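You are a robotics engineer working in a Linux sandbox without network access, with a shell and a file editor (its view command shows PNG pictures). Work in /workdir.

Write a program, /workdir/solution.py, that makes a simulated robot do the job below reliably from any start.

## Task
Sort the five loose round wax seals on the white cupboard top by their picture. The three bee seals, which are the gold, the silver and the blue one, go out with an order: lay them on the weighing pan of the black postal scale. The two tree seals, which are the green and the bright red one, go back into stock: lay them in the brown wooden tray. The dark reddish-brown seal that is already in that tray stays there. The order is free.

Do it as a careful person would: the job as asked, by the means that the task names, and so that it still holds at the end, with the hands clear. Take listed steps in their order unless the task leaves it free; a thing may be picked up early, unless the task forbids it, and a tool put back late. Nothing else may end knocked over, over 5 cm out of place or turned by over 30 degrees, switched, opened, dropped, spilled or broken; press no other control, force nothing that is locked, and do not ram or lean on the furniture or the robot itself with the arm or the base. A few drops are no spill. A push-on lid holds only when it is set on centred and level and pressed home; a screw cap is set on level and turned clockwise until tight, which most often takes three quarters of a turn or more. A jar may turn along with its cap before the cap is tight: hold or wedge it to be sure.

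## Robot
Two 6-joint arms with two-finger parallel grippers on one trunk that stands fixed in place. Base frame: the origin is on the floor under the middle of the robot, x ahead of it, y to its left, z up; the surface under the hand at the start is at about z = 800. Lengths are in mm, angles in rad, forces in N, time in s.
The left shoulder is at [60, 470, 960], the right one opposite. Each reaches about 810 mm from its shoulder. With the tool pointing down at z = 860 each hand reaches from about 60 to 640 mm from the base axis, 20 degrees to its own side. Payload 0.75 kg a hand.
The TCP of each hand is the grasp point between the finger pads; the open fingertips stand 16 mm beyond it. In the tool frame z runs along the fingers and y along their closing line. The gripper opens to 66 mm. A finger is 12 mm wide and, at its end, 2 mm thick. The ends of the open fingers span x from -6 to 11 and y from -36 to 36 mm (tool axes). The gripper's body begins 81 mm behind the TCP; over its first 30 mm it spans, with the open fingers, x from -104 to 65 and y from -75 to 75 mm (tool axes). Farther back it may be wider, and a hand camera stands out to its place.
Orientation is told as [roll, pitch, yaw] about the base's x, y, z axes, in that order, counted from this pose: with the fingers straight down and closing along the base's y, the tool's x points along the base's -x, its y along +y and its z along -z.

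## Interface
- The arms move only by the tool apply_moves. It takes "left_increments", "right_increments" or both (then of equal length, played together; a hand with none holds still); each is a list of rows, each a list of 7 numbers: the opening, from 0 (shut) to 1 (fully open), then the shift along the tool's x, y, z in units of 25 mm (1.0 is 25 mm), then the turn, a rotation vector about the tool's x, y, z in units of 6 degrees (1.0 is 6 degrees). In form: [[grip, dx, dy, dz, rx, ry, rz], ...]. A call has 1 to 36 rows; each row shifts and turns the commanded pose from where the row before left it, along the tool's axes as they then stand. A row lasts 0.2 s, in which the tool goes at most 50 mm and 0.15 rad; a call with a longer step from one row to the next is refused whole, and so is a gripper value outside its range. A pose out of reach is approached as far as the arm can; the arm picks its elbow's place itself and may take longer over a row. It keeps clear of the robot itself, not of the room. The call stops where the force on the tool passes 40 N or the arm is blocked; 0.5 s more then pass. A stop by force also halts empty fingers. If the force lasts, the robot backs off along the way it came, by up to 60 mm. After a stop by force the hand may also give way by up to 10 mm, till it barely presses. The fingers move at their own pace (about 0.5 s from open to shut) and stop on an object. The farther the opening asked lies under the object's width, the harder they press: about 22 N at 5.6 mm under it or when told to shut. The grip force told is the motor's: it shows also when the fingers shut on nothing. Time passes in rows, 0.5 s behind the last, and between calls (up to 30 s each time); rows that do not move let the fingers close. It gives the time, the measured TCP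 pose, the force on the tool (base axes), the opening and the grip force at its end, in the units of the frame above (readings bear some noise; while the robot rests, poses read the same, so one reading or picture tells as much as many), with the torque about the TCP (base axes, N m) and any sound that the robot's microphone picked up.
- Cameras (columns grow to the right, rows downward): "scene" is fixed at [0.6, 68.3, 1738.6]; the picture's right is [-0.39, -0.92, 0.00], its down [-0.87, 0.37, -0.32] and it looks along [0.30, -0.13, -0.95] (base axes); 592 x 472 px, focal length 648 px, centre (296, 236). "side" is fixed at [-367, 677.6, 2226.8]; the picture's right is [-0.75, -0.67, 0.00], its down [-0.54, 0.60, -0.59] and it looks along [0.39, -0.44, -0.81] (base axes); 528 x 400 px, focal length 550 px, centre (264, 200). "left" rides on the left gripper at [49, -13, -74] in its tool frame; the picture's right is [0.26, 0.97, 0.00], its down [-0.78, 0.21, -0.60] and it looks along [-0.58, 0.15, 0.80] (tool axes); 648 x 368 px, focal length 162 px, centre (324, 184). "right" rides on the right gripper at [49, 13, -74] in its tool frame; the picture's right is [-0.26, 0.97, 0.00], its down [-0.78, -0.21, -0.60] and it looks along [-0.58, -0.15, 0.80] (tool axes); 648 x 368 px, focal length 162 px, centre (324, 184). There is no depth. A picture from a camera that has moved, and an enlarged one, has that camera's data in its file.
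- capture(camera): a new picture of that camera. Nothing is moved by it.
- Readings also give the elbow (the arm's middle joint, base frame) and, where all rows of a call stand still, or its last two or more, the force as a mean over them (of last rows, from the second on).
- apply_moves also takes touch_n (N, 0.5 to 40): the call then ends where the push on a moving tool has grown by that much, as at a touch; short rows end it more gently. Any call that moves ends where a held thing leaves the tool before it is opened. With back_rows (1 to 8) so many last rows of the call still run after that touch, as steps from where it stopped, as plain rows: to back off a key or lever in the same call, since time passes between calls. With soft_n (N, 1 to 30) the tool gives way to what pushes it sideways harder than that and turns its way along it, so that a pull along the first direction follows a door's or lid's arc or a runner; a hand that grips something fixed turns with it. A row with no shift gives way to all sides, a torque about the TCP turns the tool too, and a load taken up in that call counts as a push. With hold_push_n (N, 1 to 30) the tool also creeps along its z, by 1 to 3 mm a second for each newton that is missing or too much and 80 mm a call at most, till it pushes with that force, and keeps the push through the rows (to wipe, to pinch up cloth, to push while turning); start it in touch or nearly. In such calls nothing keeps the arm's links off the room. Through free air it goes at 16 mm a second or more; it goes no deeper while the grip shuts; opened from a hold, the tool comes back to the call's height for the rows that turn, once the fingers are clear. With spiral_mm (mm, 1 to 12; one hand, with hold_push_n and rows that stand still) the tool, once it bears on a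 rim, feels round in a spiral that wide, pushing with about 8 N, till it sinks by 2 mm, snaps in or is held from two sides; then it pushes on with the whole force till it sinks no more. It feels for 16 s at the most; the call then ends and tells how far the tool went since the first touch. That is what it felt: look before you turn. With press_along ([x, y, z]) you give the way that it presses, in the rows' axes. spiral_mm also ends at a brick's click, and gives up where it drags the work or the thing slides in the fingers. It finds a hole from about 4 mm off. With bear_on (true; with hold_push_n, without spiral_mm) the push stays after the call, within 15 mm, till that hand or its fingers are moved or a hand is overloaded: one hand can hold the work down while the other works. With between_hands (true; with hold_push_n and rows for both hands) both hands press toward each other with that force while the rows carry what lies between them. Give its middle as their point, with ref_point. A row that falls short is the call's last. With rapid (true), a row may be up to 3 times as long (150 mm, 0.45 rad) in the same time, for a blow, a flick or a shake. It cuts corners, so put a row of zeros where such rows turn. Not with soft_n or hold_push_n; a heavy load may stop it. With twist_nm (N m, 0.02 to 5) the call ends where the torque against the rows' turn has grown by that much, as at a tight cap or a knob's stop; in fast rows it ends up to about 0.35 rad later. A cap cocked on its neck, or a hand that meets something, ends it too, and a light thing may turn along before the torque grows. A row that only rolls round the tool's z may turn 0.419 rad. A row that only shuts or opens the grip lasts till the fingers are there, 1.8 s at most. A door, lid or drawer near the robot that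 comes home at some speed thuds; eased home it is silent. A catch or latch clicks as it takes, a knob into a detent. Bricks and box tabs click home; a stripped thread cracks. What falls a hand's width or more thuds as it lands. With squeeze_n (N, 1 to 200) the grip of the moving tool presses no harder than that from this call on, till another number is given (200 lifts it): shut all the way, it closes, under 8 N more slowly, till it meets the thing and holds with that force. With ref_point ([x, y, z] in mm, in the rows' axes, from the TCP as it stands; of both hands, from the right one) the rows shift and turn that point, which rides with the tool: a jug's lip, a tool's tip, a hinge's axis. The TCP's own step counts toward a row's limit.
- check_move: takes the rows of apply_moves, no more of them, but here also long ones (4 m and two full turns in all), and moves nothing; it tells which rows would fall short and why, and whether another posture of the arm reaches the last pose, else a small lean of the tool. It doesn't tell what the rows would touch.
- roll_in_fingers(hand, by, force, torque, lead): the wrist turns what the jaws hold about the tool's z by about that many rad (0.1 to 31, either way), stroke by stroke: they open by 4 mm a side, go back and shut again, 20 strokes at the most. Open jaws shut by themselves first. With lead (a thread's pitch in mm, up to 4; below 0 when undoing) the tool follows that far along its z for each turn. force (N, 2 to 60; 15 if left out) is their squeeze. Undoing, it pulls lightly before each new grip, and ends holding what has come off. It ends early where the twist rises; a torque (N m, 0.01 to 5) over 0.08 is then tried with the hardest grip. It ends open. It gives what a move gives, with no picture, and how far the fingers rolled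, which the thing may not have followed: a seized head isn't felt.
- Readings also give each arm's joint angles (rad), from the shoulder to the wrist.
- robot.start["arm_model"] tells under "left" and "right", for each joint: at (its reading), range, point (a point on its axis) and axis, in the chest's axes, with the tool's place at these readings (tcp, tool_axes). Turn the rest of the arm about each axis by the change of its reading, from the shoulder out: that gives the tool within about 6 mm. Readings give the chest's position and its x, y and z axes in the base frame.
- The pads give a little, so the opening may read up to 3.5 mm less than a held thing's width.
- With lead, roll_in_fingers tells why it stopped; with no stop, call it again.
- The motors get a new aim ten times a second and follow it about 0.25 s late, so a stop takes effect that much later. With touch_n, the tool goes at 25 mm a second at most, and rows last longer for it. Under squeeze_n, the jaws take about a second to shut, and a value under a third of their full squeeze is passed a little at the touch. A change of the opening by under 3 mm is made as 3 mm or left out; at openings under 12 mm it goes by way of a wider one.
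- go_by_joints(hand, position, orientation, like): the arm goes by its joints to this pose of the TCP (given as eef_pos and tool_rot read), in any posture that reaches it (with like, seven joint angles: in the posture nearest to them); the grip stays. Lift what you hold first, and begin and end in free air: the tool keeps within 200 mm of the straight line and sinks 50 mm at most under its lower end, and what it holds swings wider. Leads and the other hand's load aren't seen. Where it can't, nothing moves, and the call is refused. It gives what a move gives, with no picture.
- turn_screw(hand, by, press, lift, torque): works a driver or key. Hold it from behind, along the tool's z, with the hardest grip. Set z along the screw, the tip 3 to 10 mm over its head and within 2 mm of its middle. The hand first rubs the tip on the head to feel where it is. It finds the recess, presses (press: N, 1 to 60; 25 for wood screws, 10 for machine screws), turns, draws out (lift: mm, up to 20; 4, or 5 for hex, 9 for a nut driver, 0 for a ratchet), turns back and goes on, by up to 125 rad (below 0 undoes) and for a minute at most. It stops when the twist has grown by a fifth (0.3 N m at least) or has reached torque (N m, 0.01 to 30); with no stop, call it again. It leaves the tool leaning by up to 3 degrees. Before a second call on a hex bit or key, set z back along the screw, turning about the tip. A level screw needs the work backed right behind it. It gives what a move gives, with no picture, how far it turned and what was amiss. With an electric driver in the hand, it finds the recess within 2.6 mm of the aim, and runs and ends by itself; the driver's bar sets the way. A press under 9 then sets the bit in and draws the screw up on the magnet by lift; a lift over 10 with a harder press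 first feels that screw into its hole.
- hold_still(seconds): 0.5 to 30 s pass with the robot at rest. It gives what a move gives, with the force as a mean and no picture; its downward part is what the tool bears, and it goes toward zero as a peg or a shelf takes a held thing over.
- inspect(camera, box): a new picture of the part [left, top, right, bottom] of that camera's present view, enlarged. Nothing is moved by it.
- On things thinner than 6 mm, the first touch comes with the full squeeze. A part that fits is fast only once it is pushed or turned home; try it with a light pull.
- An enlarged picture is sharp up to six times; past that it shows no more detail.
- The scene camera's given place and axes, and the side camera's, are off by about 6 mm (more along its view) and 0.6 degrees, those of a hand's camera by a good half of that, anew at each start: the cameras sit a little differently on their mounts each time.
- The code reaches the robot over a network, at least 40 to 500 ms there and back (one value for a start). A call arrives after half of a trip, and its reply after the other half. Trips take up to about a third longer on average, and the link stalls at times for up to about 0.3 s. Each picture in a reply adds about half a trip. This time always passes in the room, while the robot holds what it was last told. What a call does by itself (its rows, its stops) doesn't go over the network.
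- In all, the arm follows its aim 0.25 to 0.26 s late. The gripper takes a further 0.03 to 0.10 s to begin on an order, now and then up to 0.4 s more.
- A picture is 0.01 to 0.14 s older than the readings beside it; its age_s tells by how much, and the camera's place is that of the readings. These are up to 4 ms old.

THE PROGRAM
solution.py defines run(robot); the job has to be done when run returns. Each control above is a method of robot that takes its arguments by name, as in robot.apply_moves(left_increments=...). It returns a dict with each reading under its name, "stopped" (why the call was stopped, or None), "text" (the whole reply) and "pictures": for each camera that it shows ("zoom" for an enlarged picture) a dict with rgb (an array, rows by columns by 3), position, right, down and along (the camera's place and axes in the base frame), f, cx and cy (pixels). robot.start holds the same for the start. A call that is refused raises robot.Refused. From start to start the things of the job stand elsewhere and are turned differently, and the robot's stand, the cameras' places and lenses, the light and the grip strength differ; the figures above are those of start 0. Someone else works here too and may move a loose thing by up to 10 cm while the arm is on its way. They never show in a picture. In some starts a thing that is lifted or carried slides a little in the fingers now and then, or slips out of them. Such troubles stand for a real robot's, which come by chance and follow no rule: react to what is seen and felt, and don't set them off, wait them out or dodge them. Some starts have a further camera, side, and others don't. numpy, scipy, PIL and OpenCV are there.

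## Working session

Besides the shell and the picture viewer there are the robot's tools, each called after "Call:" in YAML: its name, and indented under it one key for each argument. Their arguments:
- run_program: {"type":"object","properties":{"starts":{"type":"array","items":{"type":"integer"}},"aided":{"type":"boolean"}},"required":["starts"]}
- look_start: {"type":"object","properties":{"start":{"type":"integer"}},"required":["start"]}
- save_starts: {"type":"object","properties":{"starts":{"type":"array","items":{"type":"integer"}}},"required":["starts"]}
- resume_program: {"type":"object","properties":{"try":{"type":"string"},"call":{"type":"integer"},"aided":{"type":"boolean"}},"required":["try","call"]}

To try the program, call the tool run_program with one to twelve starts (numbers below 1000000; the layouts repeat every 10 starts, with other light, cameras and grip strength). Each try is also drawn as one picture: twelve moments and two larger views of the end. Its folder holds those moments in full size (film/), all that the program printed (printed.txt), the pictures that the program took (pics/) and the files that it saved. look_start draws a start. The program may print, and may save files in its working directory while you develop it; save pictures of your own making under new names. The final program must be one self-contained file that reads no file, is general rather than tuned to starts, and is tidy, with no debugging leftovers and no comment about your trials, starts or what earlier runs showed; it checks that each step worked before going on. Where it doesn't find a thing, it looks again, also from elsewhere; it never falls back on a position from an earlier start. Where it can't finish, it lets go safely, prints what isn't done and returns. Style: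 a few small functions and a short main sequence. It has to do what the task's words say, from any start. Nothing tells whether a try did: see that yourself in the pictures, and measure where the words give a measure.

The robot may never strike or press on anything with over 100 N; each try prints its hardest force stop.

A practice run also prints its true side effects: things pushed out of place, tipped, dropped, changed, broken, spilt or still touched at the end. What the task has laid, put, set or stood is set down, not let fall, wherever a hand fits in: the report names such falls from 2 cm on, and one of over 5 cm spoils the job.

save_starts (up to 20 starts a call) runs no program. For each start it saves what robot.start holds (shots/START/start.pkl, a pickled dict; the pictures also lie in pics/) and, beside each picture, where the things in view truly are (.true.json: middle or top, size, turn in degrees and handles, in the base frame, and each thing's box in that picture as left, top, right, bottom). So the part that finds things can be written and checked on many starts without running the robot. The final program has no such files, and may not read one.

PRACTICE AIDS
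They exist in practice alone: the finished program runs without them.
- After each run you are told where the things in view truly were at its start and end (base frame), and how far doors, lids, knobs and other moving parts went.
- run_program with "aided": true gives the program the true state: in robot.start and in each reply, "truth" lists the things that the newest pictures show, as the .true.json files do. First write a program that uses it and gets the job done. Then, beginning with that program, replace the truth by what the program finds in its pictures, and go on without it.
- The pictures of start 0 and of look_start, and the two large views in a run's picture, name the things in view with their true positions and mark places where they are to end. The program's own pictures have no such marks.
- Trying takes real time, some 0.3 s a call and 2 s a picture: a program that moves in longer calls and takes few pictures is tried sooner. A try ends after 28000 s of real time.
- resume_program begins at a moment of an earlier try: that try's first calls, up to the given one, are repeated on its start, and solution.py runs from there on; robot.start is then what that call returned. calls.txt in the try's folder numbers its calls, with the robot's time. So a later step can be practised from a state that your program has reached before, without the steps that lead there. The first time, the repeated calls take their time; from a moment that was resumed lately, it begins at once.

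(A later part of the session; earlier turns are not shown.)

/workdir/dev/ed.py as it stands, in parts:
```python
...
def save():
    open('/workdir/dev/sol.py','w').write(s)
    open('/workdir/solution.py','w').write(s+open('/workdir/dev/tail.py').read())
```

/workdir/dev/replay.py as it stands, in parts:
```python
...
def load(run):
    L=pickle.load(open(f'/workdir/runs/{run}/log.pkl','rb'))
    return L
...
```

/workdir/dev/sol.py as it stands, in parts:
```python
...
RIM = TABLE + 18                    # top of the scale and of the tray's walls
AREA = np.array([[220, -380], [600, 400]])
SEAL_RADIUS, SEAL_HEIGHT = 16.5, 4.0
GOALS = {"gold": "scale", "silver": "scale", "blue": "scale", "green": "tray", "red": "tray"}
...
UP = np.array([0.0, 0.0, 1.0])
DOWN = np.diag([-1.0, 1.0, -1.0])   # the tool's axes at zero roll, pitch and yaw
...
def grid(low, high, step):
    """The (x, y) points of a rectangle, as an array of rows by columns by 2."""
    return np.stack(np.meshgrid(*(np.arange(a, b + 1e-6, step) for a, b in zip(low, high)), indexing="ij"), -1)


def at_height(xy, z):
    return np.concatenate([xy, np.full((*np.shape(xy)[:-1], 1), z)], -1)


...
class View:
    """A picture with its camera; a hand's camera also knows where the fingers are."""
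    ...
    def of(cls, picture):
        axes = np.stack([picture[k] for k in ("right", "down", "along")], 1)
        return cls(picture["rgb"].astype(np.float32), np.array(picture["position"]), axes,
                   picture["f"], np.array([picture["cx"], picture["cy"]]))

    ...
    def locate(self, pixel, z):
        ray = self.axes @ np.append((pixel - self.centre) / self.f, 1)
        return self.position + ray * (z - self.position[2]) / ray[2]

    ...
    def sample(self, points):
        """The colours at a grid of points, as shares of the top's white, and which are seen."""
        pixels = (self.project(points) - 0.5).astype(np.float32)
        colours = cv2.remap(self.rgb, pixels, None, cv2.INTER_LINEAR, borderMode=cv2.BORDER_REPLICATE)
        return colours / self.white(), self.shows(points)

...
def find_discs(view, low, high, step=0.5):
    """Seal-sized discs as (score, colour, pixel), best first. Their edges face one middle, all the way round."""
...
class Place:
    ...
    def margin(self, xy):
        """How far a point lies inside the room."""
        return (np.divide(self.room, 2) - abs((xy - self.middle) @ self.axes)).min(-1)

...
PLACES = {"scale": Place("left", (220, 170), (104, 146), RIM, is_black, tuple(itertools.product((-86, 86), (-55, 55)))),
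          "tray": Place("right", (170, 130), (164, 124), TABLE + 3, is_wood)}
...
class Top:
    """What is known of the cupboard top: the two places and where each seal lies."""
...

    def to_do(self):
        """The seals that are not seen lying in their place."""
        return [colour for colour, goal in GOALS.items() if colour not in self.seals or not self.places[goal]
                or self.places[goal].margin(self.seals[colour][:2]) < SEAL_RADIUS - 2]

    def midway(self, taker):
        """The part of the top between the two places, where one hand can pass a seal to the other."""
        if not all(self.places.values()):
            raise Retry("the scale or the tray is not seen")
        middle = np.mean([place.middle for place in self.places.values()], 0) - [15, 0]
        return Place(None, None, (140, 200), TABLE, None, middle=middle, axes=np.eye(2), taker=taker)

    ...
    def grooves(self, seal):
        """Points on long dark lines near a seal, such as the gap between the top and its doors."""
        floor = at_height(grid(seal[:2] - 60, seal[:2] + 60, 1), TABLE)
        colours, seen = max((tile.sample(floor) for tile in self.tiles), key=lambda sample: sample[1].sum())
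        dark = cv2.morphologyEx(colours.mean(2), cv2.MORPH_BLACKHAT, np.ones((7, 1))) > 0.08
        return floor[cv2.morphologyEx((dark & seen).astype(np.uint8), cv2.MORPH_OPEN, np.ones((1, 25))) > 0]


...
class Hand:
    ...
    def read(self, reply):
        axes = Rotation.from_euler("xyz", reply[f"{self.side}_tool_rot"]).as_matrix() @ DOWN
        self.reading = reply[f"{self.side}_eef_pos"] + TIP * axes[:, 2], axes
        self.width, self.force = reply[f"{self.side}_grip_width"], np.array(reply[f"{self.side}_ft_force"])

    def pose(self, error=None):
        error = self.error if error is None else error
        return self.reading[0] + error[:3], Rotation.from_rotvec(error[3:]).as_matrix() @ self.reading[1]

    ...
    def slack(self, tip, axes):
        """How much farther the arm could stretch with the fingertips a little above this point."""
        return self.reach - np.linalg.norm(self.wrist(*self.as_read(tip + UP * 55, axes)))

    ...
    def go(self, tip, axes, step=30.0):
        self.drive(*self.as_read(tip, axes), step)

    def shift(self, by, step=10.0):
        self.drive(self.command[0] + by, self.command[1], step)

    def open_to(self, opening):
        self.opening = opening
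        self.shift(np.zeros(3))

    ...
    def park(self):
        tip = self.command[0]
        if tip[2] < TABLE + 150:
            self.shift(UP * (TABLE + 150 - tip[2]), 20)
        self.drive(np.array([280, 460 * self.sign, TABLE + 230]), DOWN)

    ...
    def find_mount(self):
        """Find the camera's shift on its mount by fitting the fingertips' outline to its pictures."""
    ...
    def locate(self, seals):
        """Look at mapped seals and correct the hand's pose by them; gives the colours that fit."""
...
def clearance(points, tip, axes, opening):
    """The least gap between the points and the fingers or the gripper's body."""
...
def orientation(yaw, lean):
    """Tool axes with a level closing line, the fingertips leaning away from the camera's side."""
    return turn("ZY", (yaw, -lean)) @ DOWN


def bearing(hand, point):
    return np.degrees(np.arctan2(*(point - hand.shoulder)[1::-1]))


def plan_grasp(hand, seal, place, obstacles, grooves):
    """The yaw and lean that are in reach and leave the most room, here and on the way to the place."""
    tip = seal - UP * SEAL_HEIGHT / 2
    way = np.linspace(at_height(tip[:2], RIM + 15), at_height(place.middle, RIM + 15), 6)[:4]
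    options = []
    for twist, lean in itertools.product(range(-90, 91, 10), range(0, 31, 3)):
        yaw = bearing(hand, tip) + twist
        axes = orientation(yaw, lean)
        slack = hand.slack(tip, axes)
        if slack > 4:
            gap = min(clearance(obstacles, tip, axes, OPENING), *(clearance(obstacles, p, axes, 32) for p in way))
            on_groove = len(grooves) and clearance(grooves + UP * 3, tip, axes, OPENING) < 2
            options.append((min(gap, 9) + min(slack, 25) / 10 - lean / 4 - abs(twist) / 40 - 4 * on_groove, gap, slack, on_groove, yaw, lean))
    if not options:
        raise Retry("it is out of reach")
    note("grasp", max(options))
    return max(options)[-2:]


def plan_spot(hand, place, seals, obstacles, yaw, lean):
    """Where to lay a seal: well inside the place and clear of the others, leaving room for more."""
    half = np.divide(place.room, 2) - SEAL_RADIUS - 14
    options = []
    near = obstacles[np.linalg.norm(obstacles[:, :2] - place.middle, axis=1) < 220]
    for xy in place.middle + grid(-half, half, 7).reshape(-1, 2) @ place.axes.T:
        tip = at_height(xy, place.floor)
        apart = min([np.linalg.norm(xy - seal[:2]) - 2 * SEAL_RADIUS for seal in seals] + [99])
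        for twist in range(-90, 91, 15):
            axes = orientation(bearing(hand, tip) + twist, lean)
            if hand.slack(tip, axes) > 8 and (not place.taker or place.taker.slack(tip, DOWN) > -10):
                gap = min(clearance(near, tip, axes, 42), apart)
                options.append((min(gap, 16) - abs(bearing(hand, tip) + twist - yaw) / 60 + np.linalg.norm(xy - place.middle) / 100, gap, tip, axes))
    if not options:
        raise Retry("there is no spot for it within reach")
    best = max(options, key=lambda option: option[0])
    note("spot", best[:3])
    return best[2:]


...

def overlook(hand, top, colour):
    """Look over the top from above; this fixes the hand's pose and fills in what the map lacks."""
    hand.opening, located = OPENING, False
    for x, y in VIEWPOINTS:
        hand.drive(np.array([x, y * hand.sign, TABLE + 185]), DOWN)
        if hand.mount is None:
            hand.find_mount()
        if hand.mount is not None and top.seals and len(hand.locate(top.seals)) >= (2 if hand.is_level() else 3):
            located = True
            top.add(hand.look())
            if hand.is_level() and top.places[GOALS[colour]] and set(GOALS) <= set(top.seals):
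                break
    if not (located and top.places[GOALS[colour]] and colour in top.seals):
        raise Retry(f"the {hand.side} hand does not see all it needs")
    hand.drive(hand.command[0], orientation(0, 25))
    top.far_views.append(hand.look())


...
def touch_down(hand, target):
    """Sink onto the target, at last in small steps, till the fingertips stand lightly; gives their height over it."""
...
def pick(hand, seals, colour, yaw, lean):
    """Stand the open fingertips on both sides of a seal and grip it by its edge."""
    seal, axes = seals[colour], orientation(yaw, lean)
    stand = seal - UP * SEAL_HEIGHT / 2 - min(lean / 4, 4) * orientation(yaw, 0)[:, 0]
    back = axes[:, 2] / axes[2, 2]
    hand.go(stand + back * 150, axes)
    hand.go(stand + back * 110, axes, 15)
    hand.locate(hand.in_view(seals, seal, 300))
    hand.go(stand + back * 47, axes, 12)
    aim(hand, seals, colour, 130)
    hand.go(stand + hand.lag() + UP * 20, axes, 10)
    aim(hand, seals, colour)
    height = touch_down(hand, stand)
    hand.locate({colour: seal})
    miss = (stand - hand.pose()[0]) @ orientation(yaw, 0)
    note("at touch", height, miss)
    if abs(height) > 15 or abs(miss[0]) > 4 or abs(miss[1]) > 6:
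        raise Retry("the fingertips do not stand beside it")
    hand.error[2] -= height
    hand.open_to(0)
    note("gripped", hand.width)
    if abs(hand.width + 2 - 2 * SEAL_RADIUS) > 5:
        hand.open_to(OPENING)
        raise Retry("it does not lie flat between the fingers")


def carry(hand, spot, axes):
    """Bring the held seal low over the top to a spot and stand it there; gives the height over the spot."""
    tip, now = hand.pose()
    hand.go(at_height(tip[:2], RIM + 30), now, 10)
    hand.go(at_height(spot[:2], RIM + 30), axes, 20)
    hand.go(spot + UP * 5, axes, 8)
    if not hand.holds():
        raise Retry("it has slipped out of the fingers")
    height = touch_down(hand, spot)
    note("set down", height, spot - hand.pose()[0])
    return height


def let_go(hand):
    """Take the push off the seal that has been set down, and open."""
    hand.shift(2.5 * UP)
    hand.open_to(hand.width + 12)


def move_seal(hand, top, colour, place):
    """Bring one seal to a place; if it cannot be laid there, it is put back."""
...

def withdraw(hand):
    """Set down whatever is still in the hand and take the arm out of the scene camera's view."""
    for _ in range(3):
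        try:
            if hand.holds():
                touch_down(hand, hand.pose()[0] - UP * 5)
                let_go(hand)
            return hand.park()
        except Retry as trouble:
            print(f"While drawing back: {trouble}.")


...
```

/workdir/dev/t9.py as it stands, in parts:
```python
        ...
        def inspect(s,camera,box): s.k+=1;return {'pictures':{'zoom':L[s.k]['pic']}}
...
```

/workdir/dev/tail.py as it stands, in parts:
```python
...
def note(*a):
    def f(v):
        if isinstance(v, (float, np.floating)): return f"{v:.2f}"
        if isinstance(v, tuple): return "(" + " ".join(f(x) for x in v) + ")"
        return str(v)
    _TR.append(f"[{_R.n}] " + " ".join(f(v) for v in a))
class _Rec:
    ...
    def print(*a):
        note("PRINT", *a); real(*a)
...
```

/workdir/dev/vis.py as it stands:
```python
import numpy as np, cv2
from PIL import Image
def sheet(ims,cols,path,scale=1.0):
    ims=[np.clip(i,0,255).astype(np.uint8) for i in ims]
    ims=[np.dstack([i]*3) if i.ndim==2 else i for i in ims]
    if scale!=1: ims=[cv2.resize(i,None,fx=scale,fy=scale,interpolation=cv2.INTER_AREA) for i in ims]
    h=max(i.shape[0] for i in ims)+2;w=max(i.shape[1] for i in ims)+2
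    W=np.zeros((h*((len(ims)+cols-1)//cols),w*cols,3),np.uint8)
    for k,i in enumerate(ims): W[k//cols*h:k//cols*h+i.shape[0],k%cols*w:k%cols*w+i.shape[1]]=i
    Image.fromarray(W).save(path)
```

View /workdir/runs/015_start106/film.png

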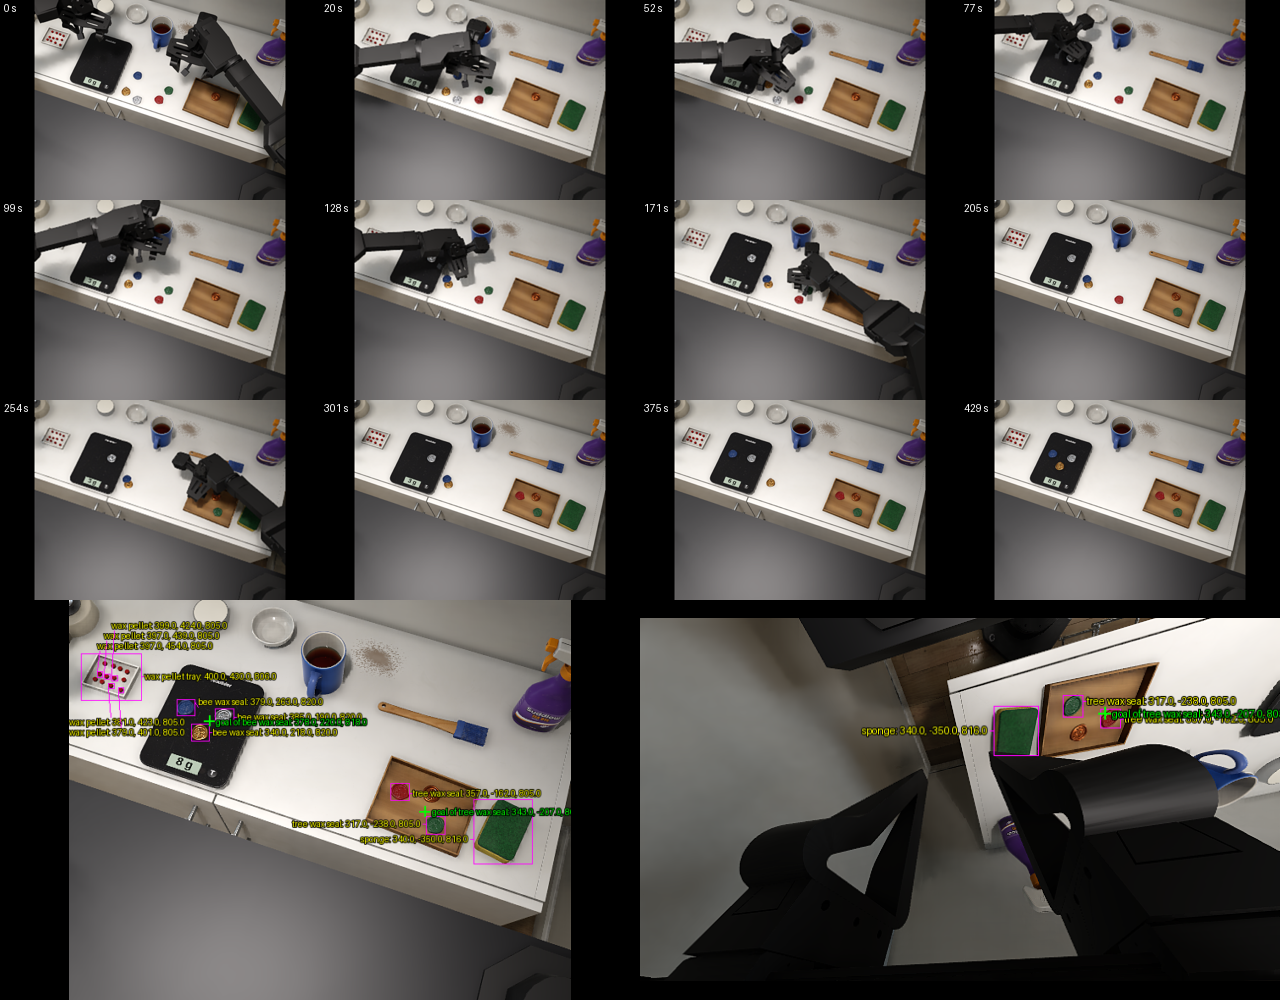

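```bash
cd /workdir && cat dev/ed.py && cat dev/replay.py | head -40 && cat dev/show.py && cat dev/exp_relay.py && cat runs/014_start48/calls.txt | sed -n 130,142p | cut -c1-200
```

```text
s=open('/workdir/dev/sol.py').read()
def rep(a,b):
    global s
    assert s.count(a)==1,(s.count(a),a)
    s=s.replace(a,b)
def between(a,b,new):
    global s
    i=s.index(a);j=s.index(b,i) if b else len(s)
    s=s[:i]+new+s[j:]
def save():
    open('/workdir/dev/sol.py','w').write(s)
    open('/workdir/solution.py','w').write(s+open('/workdir/dev/tail.py').read())
"replay logs through the run's own solution.py and collect labelled views"
import sys,pickle,importlib.util,numpy as np,cv2,os,copy
sys.path.insert(0,'/workdir/dev')
def load(run):
    L=pickle.load(open(f'/workdir/runs/{run}/log.pkl','rb'))
    return L
def dec(r):
    r=dict(r)
    if 'pictures' in r: r['pictures']={k:{**p,'rgb':cv2.imdecode(p['jpg'],cv2.IMREAD_UNCHANGED)} for k,p in r['pictures'].items()}
    return r
class Fake:
    class Refused(Exception): pass
    def __init__(s,L): s.L,s.n,s.start=L,0,dec(L[0][2])
    def __getattr__(s,name):
        def call(**k):
            s.n+=1; assert s.L[s.n][0]==name,(s.n,name,s.L[s.n][0]); return dec(s.L[s.n][2])
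        return call
def module(run):
    src=open(f'/workdir/runs/{run}/solution.py').read().split('# ================= debug harness')[0]
    import types; m=types.ModuleType('m'); sys.modules['m']=m; exec(src,m.__dict__); m.note=lambda *a:None; m.print=lambda *a:None
    return m
def collect(run):
    m=module(run);L=load(run);R=Fake(L);out=[]
    look=m.Hand.look;loc=m.Hand.locate;init=m.Top.__init__;S={}
    def look2(h,box=None):
        S['v']=look(h,box);return S['v']
    def loc2(h,seals):
        c=loc(h,seals);v=h.corrected(S['v'])
        out.append(dict(run=run,call=R.n,kind='hand',z=h.pose()[0][2],seals=dict(S['top'].seals),asked=list(seals),found=c,cam=(v.position,v.axes,v.f,v.centre,v.fingers),jpg=list(L[R.n][2]['pictures'].values())[0]['jpg']));return c
    def init2(t,robot):
        init(t,robot);S['top']=t
        for i,v in enumerate(t.tiles):
            n=R.n-len(t.tiles)+1+i
            out.append(dict(run=run,call=n,kind='tile',z=2000,seals=dict(t.seals),cam=(v.position,v.axes,v.f,v.centre,None),jpg=L[n][2]['pictures']['zoom']['jpg']))
    m.Hand.look=look2;m.Hand.locate=loc2;m.Top.__init__=init2
    m.run(R)
    os.makedirs('/workdir/data',exist_ok=True);pickle.dump(out,open(f'/workdir/data/{run}.pkl','wb'))
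    return len(out)
if __name__=='__main__':
    for run in sys.argv[1:]: print(run,collect(run))
import sys,pickle,cv2,numpy as np
sys.path.insert(0,'/workdir/dev')
from vis import sheet
# usage: show.py cols scale run:call,call ...
ims=[]
for a in sys.argv[3:]:
    r,cs=a.split(':');L=pickle.load(open(f'/workdir/runs/{r}/log.pkl','rb'))
    for c in cs.split(','):
        p=list(L[int(c)][2]['pictures'].values())[0];im=cv2.imdecode(p['jpg'],cv2.IMREAD_UNCHANGED).copy()
        cv2.putText(im,f'{r[4:]} {c}',(5,20),0,0.7,(255,0,255),2);ims.append(im)
sheet(ims,int(sys.argv[1]),'/tmp/a.png',float(sys.argv[2]))

_run0 = _run
def _run(robot):
    global plan_grasp
    hands = {s: Hand(robot, s) for s in ("left", "right")}
    for h in hands.values():
        h.park(); h.find_mount()
    pg = plan_grasp
    for colour, side, xy, lean in [("green", "right", (505, -35), 15), ("blue", "right", (440, -55), 0), ("red", "left", (395, 85), 0)]:
        top = Top(robot)
        h = hands[side]
        plan_grasp = lambda *a: pg(*a) if not lean else (bearing(h, top.seals[colour]), lean)
        try:
            overlook(h, top, colour)
            move_seal(h, top, colour, Place(None, None, (76, 76), TABLE, None, middle=np.array(xy, float), axes=np.eye(2)))
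        except Retry as e:
            print("setup", e)
        withdraw(h)
    plan_grasp = pg
    note("===== SETUP DONE")
    for h in hands.values():
        if h.mount is not None: h.find_mount = lambda: None
    globals()["Hand"] = lambda robot, side: hands[side]
    globals()["TRIES"] = 3
    _run0(robot)
130 174.9 s apply_moves
131 175.0 s inspect
132 176.5 s apply_moves
133 178.7 s apply_moves
134 181.6 s apply_moves
135 182.8 s apply_moves
136 185.0 s apply_moves
137 188.2 s apply_moves
138 188.3 s capture
139 188.4 s inspect
140 188.7 s inspect
141 189.0 s inspect
142 193.7 s apply_moves
```

```bash
cd /workdir && cat > dev/relief.py <<'EOF'
import sys,glob,pickle,numpy as np,cv2
src=open('/workdir/dev/sol.py').read()
G={'note':lambda *a:None,'__name__':'sol'}
import types; m=types.ModuleType('sol'); sys.modules['sol']=m; m.__dict__.update(G); exec(src,m.__dict__)
from sol import *
out=[]
for f in sorted(glob.glob('/workdir/runs/01[0-9]*/log.pkl')):
    if f.split('/')[-2][:3] not in sys.argv[1:]: continue
    L=pickle.load(open(f,'rb'))
    idx=[i for i,(n,k,r) in enumerate(L) if n=='inspect' and k['camera']=='scene']
    for i in idx[:3]+idx[-3:]:
        p=L[i][2]['pictures']['zoom']; p['rgb']=cv2.imdecode(p['jpg'],1)
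        v=View.of(p); y=np.linspace(AREA[0,1],AREA[1,1]-290,3)[idx.index(i)%3]
        for s,c,px in find_discs(v,(AREA[0,0],y),(AREA[1,0],y+290)):
            if s<0.5: continue
            xy=v.locate(px,802)
            col,_=v.sample(at_height(grid(xy[:2]-24,xy[:2]+24,0.5),802))
            out.append((f.split('/')[-2],i,c,s,col))
pickle.dump(out,open('/tmp/relief.pkl','wb'))
print(len(out))
EOF
python dev/relief.py 010 014 015
```

```text
337
```

```bash
cd /workdir && cat > /tmp/r.py <<'EOF'
import pickle,numpy as np,cv2
D=pickle.load(open('/tmp/relief.pkl','rb'))
r=np.hypot(*np.mgrid[-48:49,-48:49])/2
R=[]
for run,i,c,s,col in D:
    g=np.log(col.mean(2)+0.05)
    hp=cv2.GaussianBlur(g,(0,0),1.4)-cv2.GaussianBlur(g,(0,0),4)
    R.append((hp[r<11].std(),run,i,c,col))
R.sort(key=lambda x:x[0])
for x in R[:12]: print(round(x[0],4),x[1:4])
for c in ['gold','silver','blue','green','red','brown']:
    print(c,np.percentile([x[0] for x in R if x[3]==c],[0,5,50,100]).round(4))
ims=[np.clip(x[4]*255*1.3,0,255).astype(np.uint8)[...,::-1] for x in R[:24]]
cv2.imwrite('/tmp/a.png',cv2.resize(np.vstack([np.hstack(ims[k*8:k*8+8]) for k in range(3)]),None,fx=1.5,fy=1.5))
EOF
python /tmp/r.py
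```

```text
0.006 ('014_start48', 173, 'green')
0.0525 ('015_start104', 7, 'red')
0.054 ('014_start48', 7, 'blue')
0.054 ('015_start108', 7, 'blue')
0.0547 ('014_start40', 7, 'red')
0.0555 ('014_start49', 7, 'red')
0.0558 ('015_start104', 202, 'blue')
0.0564 ('015_start100', 7, 'red')
0.0568 ('015_start104', 7, 'green')
0.0581 ('014_start44', 7, 'red')
0.0582 ('014_start44', 246, 'blue')
0.0586 ('014_start43', 190, 'red')
gold [0.093  0.0988 0.134  0.189 ]
silver [0.0713 0.0755 0.0999 0.1482]
blue [0.054  0.0576 0.0744 0.136 ]
green [0.006  0.0594 0.0744 0.1736]
red [0.0525 0.0562 0.0718 0.1837]
brown [0.1229 0.1296 0.151  0.194 ]
```

View /tmp/a.png

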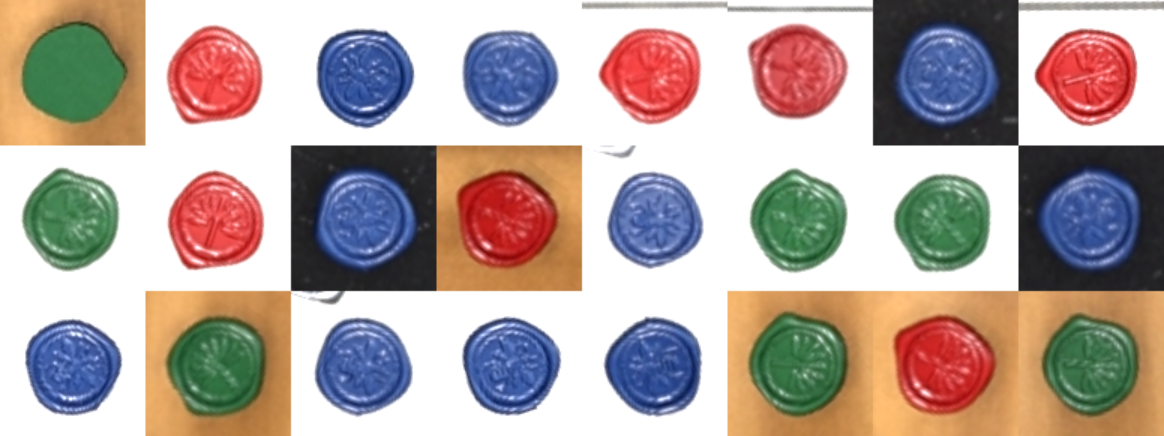

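```bash
cd /workdir && cp dev/sol.py dev/sol_v1.py && cat > dev/exp_flip.py <<'EOF'

def _truth(robot, hand, near):
    r = robot.inspect(camera=hand.side, box=hand.fingertip_box)
    T = [t for t in r.get("truth", []) if "wax seal" in t["name"] and "tray" not in t["name"] and "centre" in t]
    T = sorted(T, key=lambda t: np.linalg.norm(np.array(t["centre"]) - near))[:1]
    note("TRUTH", [(t["centre"], t.get("tilt")) for t in T], "tip", hand.pose()[0], "F", hand.force, "w", hand.width)

def _run(robot):
    hands = {s: Hand(robot, s) for s in ("left", "right")}
    for h in hands.values():
        h.park(); h.find_mount()
    for colour, side, l1, l2, squeeze in [("gold", "left", 30, -30, None), ("silver", "left", 30, -40, None), ("green", "right", 30, -35, 6)]:
        top = Top(robot)
        h = hands[side]
        try:
            note("=====", colour)
            overlook(h, top, colour)
            seal, obstacles = top.seals[colour], top.obstacles(but=colour)
            best = max((min(clearance(obstacles, seal - 2 * UP, orientation(y, l1), 50), 9) - abs(y - bearing(h, seal)) / 40, y) for y in bearing(h, seal) + np.arange(-90, 91, 10))
            note("grasp", best)
            yaw = best[1]
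            place = top.midway(None)
            place.middle = place.middle - [30, 0]
            spot, axes = plan_spot(h, place, [p for c, p in top.seals.items() if c != colour], obstacles, yaw, l2)
            pick(h, top.seals, colour, yaw, l1)
            tip, now = h.pose()
            h.go(at_height(tip[:2], RIM + 45), now, 10)
            h.go(at_height(spot[:2], RIM + 45), axes, 20)
            _truth(robot, h, h.pose()[0])
            h.go(spot + UP * 17, axes, 8)
            _truth(robot, h, h.pose()[0])
            if squeeze:
                robot.apply_moves(**{f"{side}_increments": [[0.0] * 7] * 5}, squeeze_n=squeeze)
            note("height", touch_down(h, spot + UP * 9))
            _truth(robot, h, h.pose()[0])
            forward = -axes[:, 0] * [1, 1, 0]; forward /= np.linalg.norm(forward)
            for k in range(8):
                h.shift(forward * 4 - UP * (k > 3) * 1.5)
                _truth(robot, h, h.pose()[0])
            h.open_to(45)
            _truth(robot, h, h.pose()[0])
        except Retry as e:
            print("setup", e)
        withdraw(h)
    Top(robot)
EOF
cat dev/sol.py dev/tail.py dev/exp_flip.py > solution.py
```

```text
(no output)
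```

Call:
run_program:
  starts: [7]
  aided: true

```text
start 7: the program ran to its end; ended at 166 s after 144 calls; force stops 0; side effects: none; picture: runs/016_start7/film.png
truly, at the start (base frame, mm): bee wax seal middle [332.0, 82.0, 802.0], turned 20.0 degrees; postal scale pan top [428.0, 220.0, 818.0], turned -90.0 degrees; bee wax seal middle [371.0, 11.0, 802.0], turned -48.0 degrees; bee wax seal middle [448.0, 69.0, 802.0], turned 16.0 degrees; tree wax seal middle [314.0, -37.0, 802.0], turned 84.0 degrees; wax seal tray top [432.0, -187.0, 803.0], turned 72.0 degrees; tree wax seal middle [392.0, -50.0, 802.0], turned 169.0 degrees; tree wax seal middle [407.0, -170.0, 805.0], turned -88.0 degrees; wax seal tray middle [432.0, -187.0, 809.0], turned 72.0 degrees; postal scale tare button middle [324.0, 165.0, 819.0], slid to -0.0 (shut 0.0, open 2.0); postal scale middle [410.0, 220.0, 809.0], turned -90.0 degrees; sponge middle [390.0, -350.0, 816.0]; paste brush middle [560.0, -180.0, 806.0], turned -90.0 degrees; mug middle [565.0, 45.0, 847.0], turned 180.0 degrees; spray bottle trigger middle [630.0, -319.0, 980.0], turned to -0.0 degrees (shut 0.0, open 20.0); wax pellet middle [451.0, 404.0, 805.0], turned 29.0 degrees
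truly, at the end (base frame, mm): bee wax seal middle [339.0, 61.0, 802.0], turned -70.0 degrees; postal scale pan top [428.0, 220.0, 818.0], turned -90.0 degrees; bee wax seal middle [433.0, -9.0, 802.0], turned -47.0 degrees; bee wax seal middle [448.0, 69.0, 802.0], turned 16.0 degrees; tree wax seal middle [314.0, -37.0, 802.0], turned 84.0 degrees; wax seal tray top [432.0, -187.0, 803.0], turned 72.0 degrees; tree wax seal middle [385.0, -45.0, 802.0], turned -24.0 degrees; bee seal die middle [350.0, 510.0, 844.0], turned -90.0 degrees; sponge middle [390.0, -350.0, 816.0]; wax pellet tray middle [450.0, 430.0, 806.0], turned -90.0 degrees; stone tile middle [360.0, 620.0, 804.0], turned -90.0 degrees; wax warmer switch middle [489.0, 560.0, 822.0], turned to 8.0 degrees (shut 8.0, open -8.0); postal scale middle [410.0, 220.0, 809.0], turned -90.0 degrees; melting spoon middle [550.0, 618.0, 852.0], turned -90.0 degrees; wax warmer middle [537.0, 603.0, 826.0], turned -90.0 degrees; postal scale tare button middle [324.0, 165.0, 819.0], slid to -0.0 (shut 0.0, open 2.0)
truly, parts that move: postal scale tare button slides from 0 (shut) to 2 (open) mm: -0 at the start, -0 to -0 on the way, -0 at the end; spray bottle trigger turns from 0 (shut) to 20 (open) degrees: -0 at the start, -0 to -0 on the way, -0 at the end; wax warmer switch turns from 8 (shut) to -8 (open) degrees: 8 at the start, 8 to 8 on the way, 8 at the end; right supply cupboard door turns from 0 (shut) to 108 (open) degrees: 0 at the start, 0 to 0 on the way, 0 at the end
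setup it is not where it was
```

```bash
cd /workdir && python dev/rep.py 'TRUTH|PRINT|=====|grasp|spot|height|gripped|at touch' 016_start7 | cut -c1-200
```

```text
======= 016_start7
8 ===== gold
13 grasp (7.50 5.48)
13 spot (15.25 16.24 [339.5  79.5 800. ])
25 at touch 3.07 [0.8 0.9 2.8]
26 gripped 30.20
29 TRUTH [([339.0, 84.0, 878.0], 61)] tip [341.2  79.6 865.4] F [-16.3  28.4  -2.8] w 30.00
31 TRUTH [([341.0, 82.0, 837.0], 61)] tip [343.2  77.3 824.4] F [ 3.2 -5.4  5.8] w 30.00
40 height -9.22
41 TRUTH [([336.0, 84.0, 812.0], 47)] tip [339.1  79.3 798.9] F [-4.7  9.3  9. ] w 30.00
43 TRUTH [([337.0, 81.0, 809.0], 27)] tip [339.5  75.5 795.3] F [-13.8  27.2   4.5] w 30.20
45 TRUTH [([337.0, 77.0, 809.0], 27)] tip [339.2  71.7 795.4] F [-13.2  28.2   5. ] w 30.20
47 TRUTH [([337.0, 74.0, 809.0], 27)] tip [339.7  68.1 795.5] F [-14.1  29.1   5. ] w 30.20
49 TRUTH [([338.0, 71.0, 809.0], 27)] tip [340.2  64.9 795.2] F [-15.5  29.3   5. ] w 30.20
51 TRUTH [([338.0, 66.0, 809.0], 26)] tip [340.7  60.2 795.2] F [-16.1  30.3   6.4] w 30.20
53 TRUTH [([339.0, 61.0, 809.0], 26)] tip [341.4  55.7 795.1] F [-14.7  30.    8.3] w 30.20
55 TRUTH [([339.0, 60.0, 809.0], 26)] tip [341.4  54.4 795.2] F [-12.6  28.3   8.6] w 30.20
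57 TRUTH [([339.0, 60.0, 809.0], 26)] tip [341.3  54.  795.2] F [-13.3  27.6  10.1] w 30.20
59 TRUTH [([339.0, 61.0, 802.0], 0)] tip [342.   54.2 796.5] F [-6.3 11.3 -0.8] w 45.20
65 ===== silver
70 grasp (9.00 -55.64)
70 spot (2.31 2.98 [409.5  79.5 800. ])
75 PRINT setup it is not where it was
81 ===== green
89 grasp (6.75 -38.38)
89 spot (13.09 15.14 [389.5 -53.5 800. ])
102 at touch 2.29 [ 0.3 -0.6  2.6]
103 gripped 30.60
106 TRUTH [([395.0, -63.0, 877.0], 65)] tip [390.5 -52.9 867.6] F [1.8 5.5 4.7] w 30.60
108 TRUTH [([396.0, -62.0, 835.0], 65)] tip [392.  -51.4 825.3] F [0.9 1.1 5.6] w 30.60
119 height -11.89
120 TRUTH [([395.0, -65.0, 808.0], 22)] tip [390.2 -54.2 797.1] F [ -6.3 -10.3  10.3] w 31.20
122 TRUTH [([395.0, -63.0, 808.0], 22)] tip [390.  -52.8 797.3] F [-10.  -20.7   9.4] w 31.20
124 TRUTH [([394.0, -61.0, 808.0], 22)] tip [389.5 -50.5 797.4] F [ -9.9 -23.4   7.4] w 31.20
126 TRUTH [([393.0, -59.0, 808.0], 22)] tip [388.3 -49.  797.4] F [ -9.  -23.9   8.9] w 31.20
128 TRUTH [([391.0, -56.0, 808.0], 22)] tip [386.4 -46.  797.5] F [ -7.6 -23.6   8.8] w 31.00
130 TRUTH [([389.0, -53.0, 808.0], 22)] tip [384.1 -42.  797.5] F [ -9.5 -24.5   9.5] w 31.20
132 TRUTH [([387.0, -49.0, 808.0], 22)] tip [382.5 -38.7 797.5] F [ -8.6 -25.7  10.5] w 31.20
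134 TRUTH [([385.0, -47.0, 808.0], 22)] tip [380.8 -36.4 797.6] F [ -8.  -25.2  10.4] w 31.00
136 TRUTH [([384.0, -44.0, 808.0], 22)] tip [379.4 -33.5 797.7] F [ -7.3 -26.1  12.6] w 31.20
138 TRUTH [([385.0, -45.0, 802.0], 0)] tip [380.7 -31.5 798.1] F [ -6.5 -22.9  10.2] w 44.40
```

```bash
cd /workdir && sed -n '/^\[29\]/,/^\[44\]/p;/^\[106\]/,/^\[121\]/p' runs/016_start7/trace.txt | cut -c1-190; python dev/show.py 3 0.6 016_start7:29,41,43,106,120,138; python - <<'EOF'
import pickle
L=pickle.load(open('/workdir/runs/016_start7/log.pkl','rb'))
m=L[0][2]['arm_model']['left']
print({k:m[k] for k in ('range',)})
print(L[30][2]['left_joint angles'], L[107][2]['right_joint angles'])
EOF
```

```text
[29] TRUTH [([339.0, 84.0, 878.0], 61)] tip [341.2  79.6 865.4] F [-16.3  28.4  -2.8] w 30.00
[30] drive left 40.40 cmd [338.1  74.8 822.4] read [341.7  72.6 829.8] true [343.2  77.3 824.4] tilt [28.1  0.5] F [3.2, -5.4, 5.8] w 30.00 None
[31] TRUTH [([341.0, 82.0, 837.0], 61)] tip [343.2  77.3 824.4] F [ 3.2 -5.4  5.8] w 30.00
[32] drive left 41.90 cmd [334.4  77.  811.9] read [338.   76.5 814.4] true [339.5  81.3 809. ] tilt [28.5  0.2] F [6.7, -9.8, 2.7] w 30.00 None
[33] drive left 43.10 cmd [334.4  75.7 809.4] read [337.9  76.4 814.2] true [339.4  81.2 808.8] tilt [28.5  0.2] F [-4.8, 10.5, 2.7] w 30.00 None
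[34] drive left 44.20 cmd [334.4  75.7 806.9] read [338.3  75.9 812.9] true [339.7  80.6 807.5] tilt [28.4  0.3] F [-3.1, 6.8, 4.4] w 30.00 None
[35] drive left 45.40 cmd [334.3  74.9 804.4] read [337.9  74.9 809.6] true [339.3  79.6 804.3] tilt [28.3  0.4] F [0.4, 0.4, 5.1] w 30.00 None
[36] drive left 46.60 cmd [334.3  74.9 801.9] read [337.2  73.7 807. ] true [338.7  78.4 801.6] tilt [28.1  0.5] F [3.0, -4.5, 5.5] w 30.00 None
[37] drive left 47.80 cmd [334.3  74.9 799.4] read [337.   74.1 806. ] true [338.5  78.8 800.6] tilt [28.2  0.5] F [1.9, -2.5, 7.7] w 30.00 None
[38] drive left 48.90 cmd [334.3  74.9 796.9] read [337.   74.1 805.8] true [338.5  78.8 800.5] tilt [28.2  0.6] F [-4.3, 8.5, 7.3] w 30.00 None
[39] drive left 50.10 cmd [334.3  74.9 794.4] read [337.4  74.5 805.2] true [338.9  79.2 799.8] tilt [28.4  0.7] F [-8.9, 18.3, 10.1] w 30.00 None
[40] drive left 51.30 cmd [334.3  74.9 795.2] read [337.6  74.6 804.3] true [339.1  79.3 798.9] tilt [28.4  0.7] F [-4.7, 9.3, 9.0] w 30.00 None
[40] height -9.22
[41] TRUTH [([336.0, 84.0, 812.0], 47)] tip [339.1  79.3 798.9] F [-4.7  9.3  9. ] w 30.00
[42] drive left 52.60 cmd [334.7  71.  795.2] read [338.1  70.8 800.7] true [339.5  75.5 795.3] tilt [28.4  0.6] F [-13.8, 27.2, 4.5] w 30.20 None
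[43] TRUTH [([337.0, 81.0, 809.0], 27)] tip [339.5  75.5 795.3] F [-13.8  27.2   4.5] w 30.20
[44] drive left 53.90 cmd [335.   67.  795.2] read [337.8  67.  800.7] true [339.2  71.7 795.4] tilt [28.3  0.6] F [-13.2, 28.2, 5.0] w 30.20 None
[106] TRUTH [([395.0, -63.0, 877.0], 65)] tip [390.5 -52.9 867.6] F [1.8 5.5 4.7] w 30.60
[107] drive right 132.60 cmd [392.4 -74.4 821.1] read [394.9 -72.3 829.4] true [392.  -51.4 825.3] tilt [32.9 -0.6] F [0.9, 1.1, 5.6] w 30.60 None
[108] TRUTH [([396.0, -62.0, 835.0], 65)] tip [392.  -51.4 825.3] F [0.9 1.1 5.6] w 30.60
[110] drive right 135.70 cmd [390.  -76.5 809.8] read [392.8 -74.7 817.6] true [389.8 -53.8 813.6] tilt [32.8 -0.4] F [0.9, 1.7, 4.2] w 31.20 None
[111] drive right 136.80 cmd [389.8 -76.3 807.3] read [392.5 -75.1 814.3] true [389.5 -54.2 810.3] tilt [32.8 -0.4] F [1.9, 1.8, 4.5] w 31.20 None
[112] drive right 138.00 cmd [389.7 -75.9 804.8] read [392.5 -75.4 812.3] true [389.5 -54.5 808.3] tilt [32.8 -0.3] F [1.5, 1.1, 5.3] w 31.20 None
[113] drive right 139.20 cmd [389.7 -75.2 802.3] read [392.7 -75.2 810.3] true [389.7 -54.3 806.3] tilt [32.8 -0.4] F [1.2, 0.8, 6.5] w 31.20 None
[114] drive right 140.40 cmd [389.6 -74.7 799.8] read [393.  -75.8 809.6] true [390.  -54.9 805.5] tilt [32.9 -0.4] F [-8.2, -15.9, 6.4] w 31.20 None
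[115] drive right 141.50 cmd [389.6 -74.7 797.3] read [393.6 -75.7 808.4] true [390.7 -54.8 804.3] tilt [33.1 -0.5] F [-6.1, -12.1, 8.4] w 31.20 None
[116] drive right 142.70 cmd [389.6 -74.7 794.8] read [392.6 -76.  801.9] true [389.6 -55.1 797.8] tilt [33.  -0.2] F [-8.4, -17.7, 4.1] w 31.20 None
[117] drive right 143.90 cmd [389.6 -74.7 792.3] read [392.6 -75.9 801.4] true [389.6 -55.  797.3] tilt [33.  -0.2] F [-4.2, -9.7, 6.8] w 31.20 None
[118] drive right 145.10 cmd [389.6 -74.7 789.8] read [393.1 -75.2 801.2] true [390.1 -54.3 797.1] tilt [33.  -0.3] F [-5.2, -10.5, 10.3] w 31.20 None
[119] drive right 146.20 cmd [389.6 -74.7 790.4] read [393.2 -75.1 801.2] true [390.2 -54.2 797.1] tilt [33.  -0.3] F [-6.3, -10.3, 10.3] w 31.20 None
[119] height -11.89
[120] TRUTH [([395.0, -65.0, 808.0], 22)] tip [390.2 -54.2 797.1] F [ -6.3 -10.3  10.3] w 31.20
[121] drive right 147.50 cmd [387.2 -71.5 790.4] read [392.9 -73.7 801.4] true [390.  -52.8 797.3] tilt [33.  -0.5] F [-10.0, -20.7, 9.4] w 31.20 None
{'range': [[-3.05433, 3.05433], [-1.81514, 1.22173], [0.0, 0.0], [0.03491, 3.10669], [-3.05433, 3.05433], [-1.8326, 2.19911], [-3.05433, 3.05433]]}
[1.058, 0.997, 0.0, 0.761, -0.246, 1.841, -0.45] [1.066, 0.949, 0.0, 0.874, -0.487, 1.625, -1.066]
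```

View /tmp/a.png

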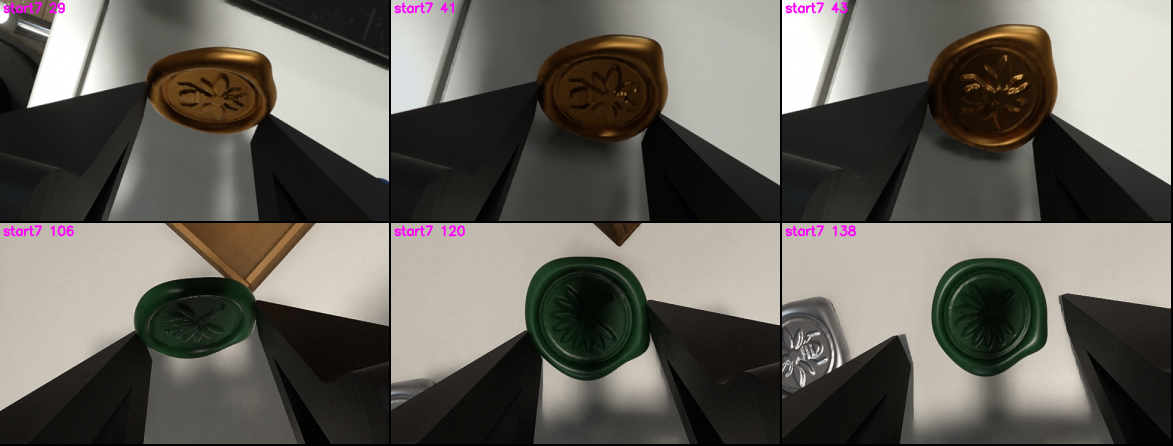

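```bash
cd /workdir && cat > /tmp/r2.py <<'EOF'
import pickle,numpy as np,cv2
D=pickle.load(open('/tmp/relief.pkl','rb'))
R=sorted((float(np.log(cv2.GaussianBlur(col[32:65,32:65].mean(2),(0,0),1.2)+0.05).std()),run,i,c) for run,i,c,s,col in D)
print(R[:5])
EOF
python /tmp/r2.py
python - <<'EOF'
import sys; sys.path.insert(0,'dev'); import ed; from ed import *
rep('''    def to_do(self):
        """The seals that are not seen lying in their place."""
        return [colour for colour, goal in GOALS.items() if colour not in self.seals or not self.places[goal]
                or self.places[goal].margin(self.seals[colour][:2]) < SEAL_RADIUS - 2]
''','''    def is_face_down(self, colour):
        """Whether a seal shows its smooth back instead of its picture."""
        colours, _ = self.sightings[colour][1].sample(self.seals[colour] + at_height(grid((-8, -8), (8, 8), 0.5), 0))
        note("relief", colour, 100 * np.log(cv2.GaussianBlur(colours.mean(2), (0, 0), 1.2) + 0.05).std())
        return np.log(cv2.GaussianBlur(colours.mean(2), (0, 0), 1.2) + 0.05).std() < 0.025

    def to_do(self):
        """The seals that are not seen lying face up in their place."""
        return [colour for colour, goal in GOALS.items() if colour not in self.seals or not self.places[goal]
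                or self.places[goal].margin(self.seals[colour][:2]) < SEAL_RADIUS - 2 or self.is_face_down(colour)]
''')
rep('def plan_grasp(hand, seal, place, obstacles, grooves):','def plan_grasp(hand, seal, place, obstacles, grooves, leans=range(0, 31, 3)):')
rep('itertools.product(range(-90, 91, 10), range(0, 31, 3))','itertools.product(range(-90, 91, 10), leans)')
rep('def plan_spot(hand, place, seals, obstacles, yaw, lean):','def plan_spot(hand, place, seals, obstacles, yaw, lean, twists=range(-120, 121, 15)):')
rep('''        for twist in range(-90, 91, 15):
            axes = orientation(bearing(hand, tip) + twist, lean)
            if hand.slack(tip, axes) > 8 and (not place.taker or place.taker.slack(tip, DOWN) > -10):
                gap = min(clearance(near, tip, axes, 42), apart)
                options.append((min(gap, 16) - abs(bearing(hand, tip) + twist - yaw) / 60 + np.linalg.norm(xy - place.middle) / 100, gap, tip, axes))
''','''        if place.taker and place.taker.slack(tip, DOWN) < -10:
            continue
        for twist in twists:
            axes = orientation(yaw + twist, lean)
            if abs(yaw + twist - bearing(hand, tip)) < 110 and hand.slack(tip, axes) > 8:
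                gap = min(clearance(near, tip, axes, 42), apart, 16)
                options.append((gap - abs(twist) / 60 + np.linalg.norm(xy - place.middle) / 100, tip, axes))
''')
rep('''    best = max(options, key=lambda option: option[0])
    note("spot", best[:3])
    return best[2:]
''','''    note("spot", max(options, key=lambda option: option[0])[:2])
    return max(options, key=lambda option: option[0])[1:]
''')
rep('min(lean / 4, 4) * orientation','np.clip(lean / 4, 0, 4) * orientation')
rep('''def carry(hand, spot, axes):
    """Bring the held seal low over the top to a spot and stand it there; gives the height over the spot."""
    tip, now = hand.pose()
    hand.go(at_height(tip[:2], RIM + 30), now, 10)
    hand.go(at_height(spot[:2], RIM + 30), axes, 20)
    hand.go(spot + UP * 5, axes, 8)
''','''def cross(hand, xy, axes, height):
    """Rise to a height over the rims and move across at that height."""
    tip, now = hand.pose()
    hand.go(at_height(tip[:2], RIM + height), now, 10)
    hand.go(at_height(xy, RIM + height), axes, 20)


def carry(hand, spot, axes):
    """Bring the held seal low over the top to a spot and stand it there; gives the height over the spot."""
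    cross(hand, spot[:2], axes, 30)
    hand.go(spot + UP * 5, axes, 8)
''')
rep('''def withdraw(hand):''','''def turn_over(hand, top, colour, place):
    """Tilt a seal that fell on its face and sweep its low edge over the place's rim, which swings it round."""
    note("===== turn over", colour)
    seal, obstacles = top.seals[colour], top.obstacles(but=colour)
    outward = max([*place.axes.T, *-place.axes.T], key=lambda side: -hand.sign * side[1])
    rim = place.middle + outward * (abs(outward @ place.axes) @ place.size) / 2
    spot, axes = plan_spot(hand, place, top.seals.values(), obstacles, np.degrees(np.arctan2(*outward[::-1])), 30, [0])
    yaw, lean = plan_grasp(hand, seal, place, obstacles, top.grooves(seal), [-21])
    cross(hand, spot[:2], axes, 130)
    hand.go(spot + UP * 30, axes, 15)
    touch_down(hand, spot + UP * 8)
    level = hand.reading[0][2] + RIM - place.floor + 5        # the fingertips just clear the rim in this posture
    note("level", level, hand.pose()[0])
    hand.shift(UP * 130, 20)
    pick(hand, top.seals, colour, yaw, lean)
    cross(hand, rim + 60 * outward, axes, 45)
    for distance in range(60, -18, -5):
        hand.shift(np.append(rim + distance * outward - hand.pose()[0][:2], level - hand.reading[0][2]))
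        note("sweep", distance, hand.reading[0][2] - level)
    carry(hand, spot, axes)
    let_go(hand)


def withdraw(hand):''')
rep('''            overlook(hand, top, colour)
        move_seal(hand, top, colour, place)
''','''            overlook(hand, top, colour)
        if top.is_face_down(colour) and not place.taker:
            turn_over(hand, top, colour, place)
        else:
            move_seal(hand, top, colour, place)
''')
save()
EOF
cat > dev/exp_flip.py <<'EOF'

_run0 = _run
def _run(robot):
    hands = {s: Hand(robot, s) for s in ("left", "right")}
    for h in hands.values():
        h.park(); h.find_mount()
    rng = np.random.default_rng(int(abs(robot.start["left_eef_pos"][0]) * 10 + robot.start["pictures"]["scene"]["position"][0] * 100) % 100000)
    for colour in [str(rng.choice(["gold", "silver", "blue"])), str(rng.choice(["green", "red"]))]:
        for _ in range(2):
            top = Top(robot)
            h = hands[PLACES[GOALS[colour]].side]
            try:
                overlook(h, top, colour)
                turn_over(h, top, colour, top.places[GOALS[colour]])
                withdraw(h)
                break
            except Retry as e:
                print("setup", e)
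                withdraw(h)
    note("===== SETUP DONE")
    for h in hands.values():
        if h.mount is not None: h.find_mount = lambda: None
    globals()["Hand"] = lambda robot, side: hands[side]
    globals()["TRIES"] = 3
    _run0(robot)
EOF
cat dev/sol.py dev/tail.py dev/exp_flip.py > solution.py
```

```text
[(0.011305912397801876, '014_start48', 173, 'green'), (0.06943267583847046, '014_start44', 246, 'blue'), (0.07160276174545288, '010_start28', 180, 'blue'), (0.0754203200340271, '015_start108', 212, 'blue'), (0.07572027295827866, '014_start49', 7, 'red')]
```

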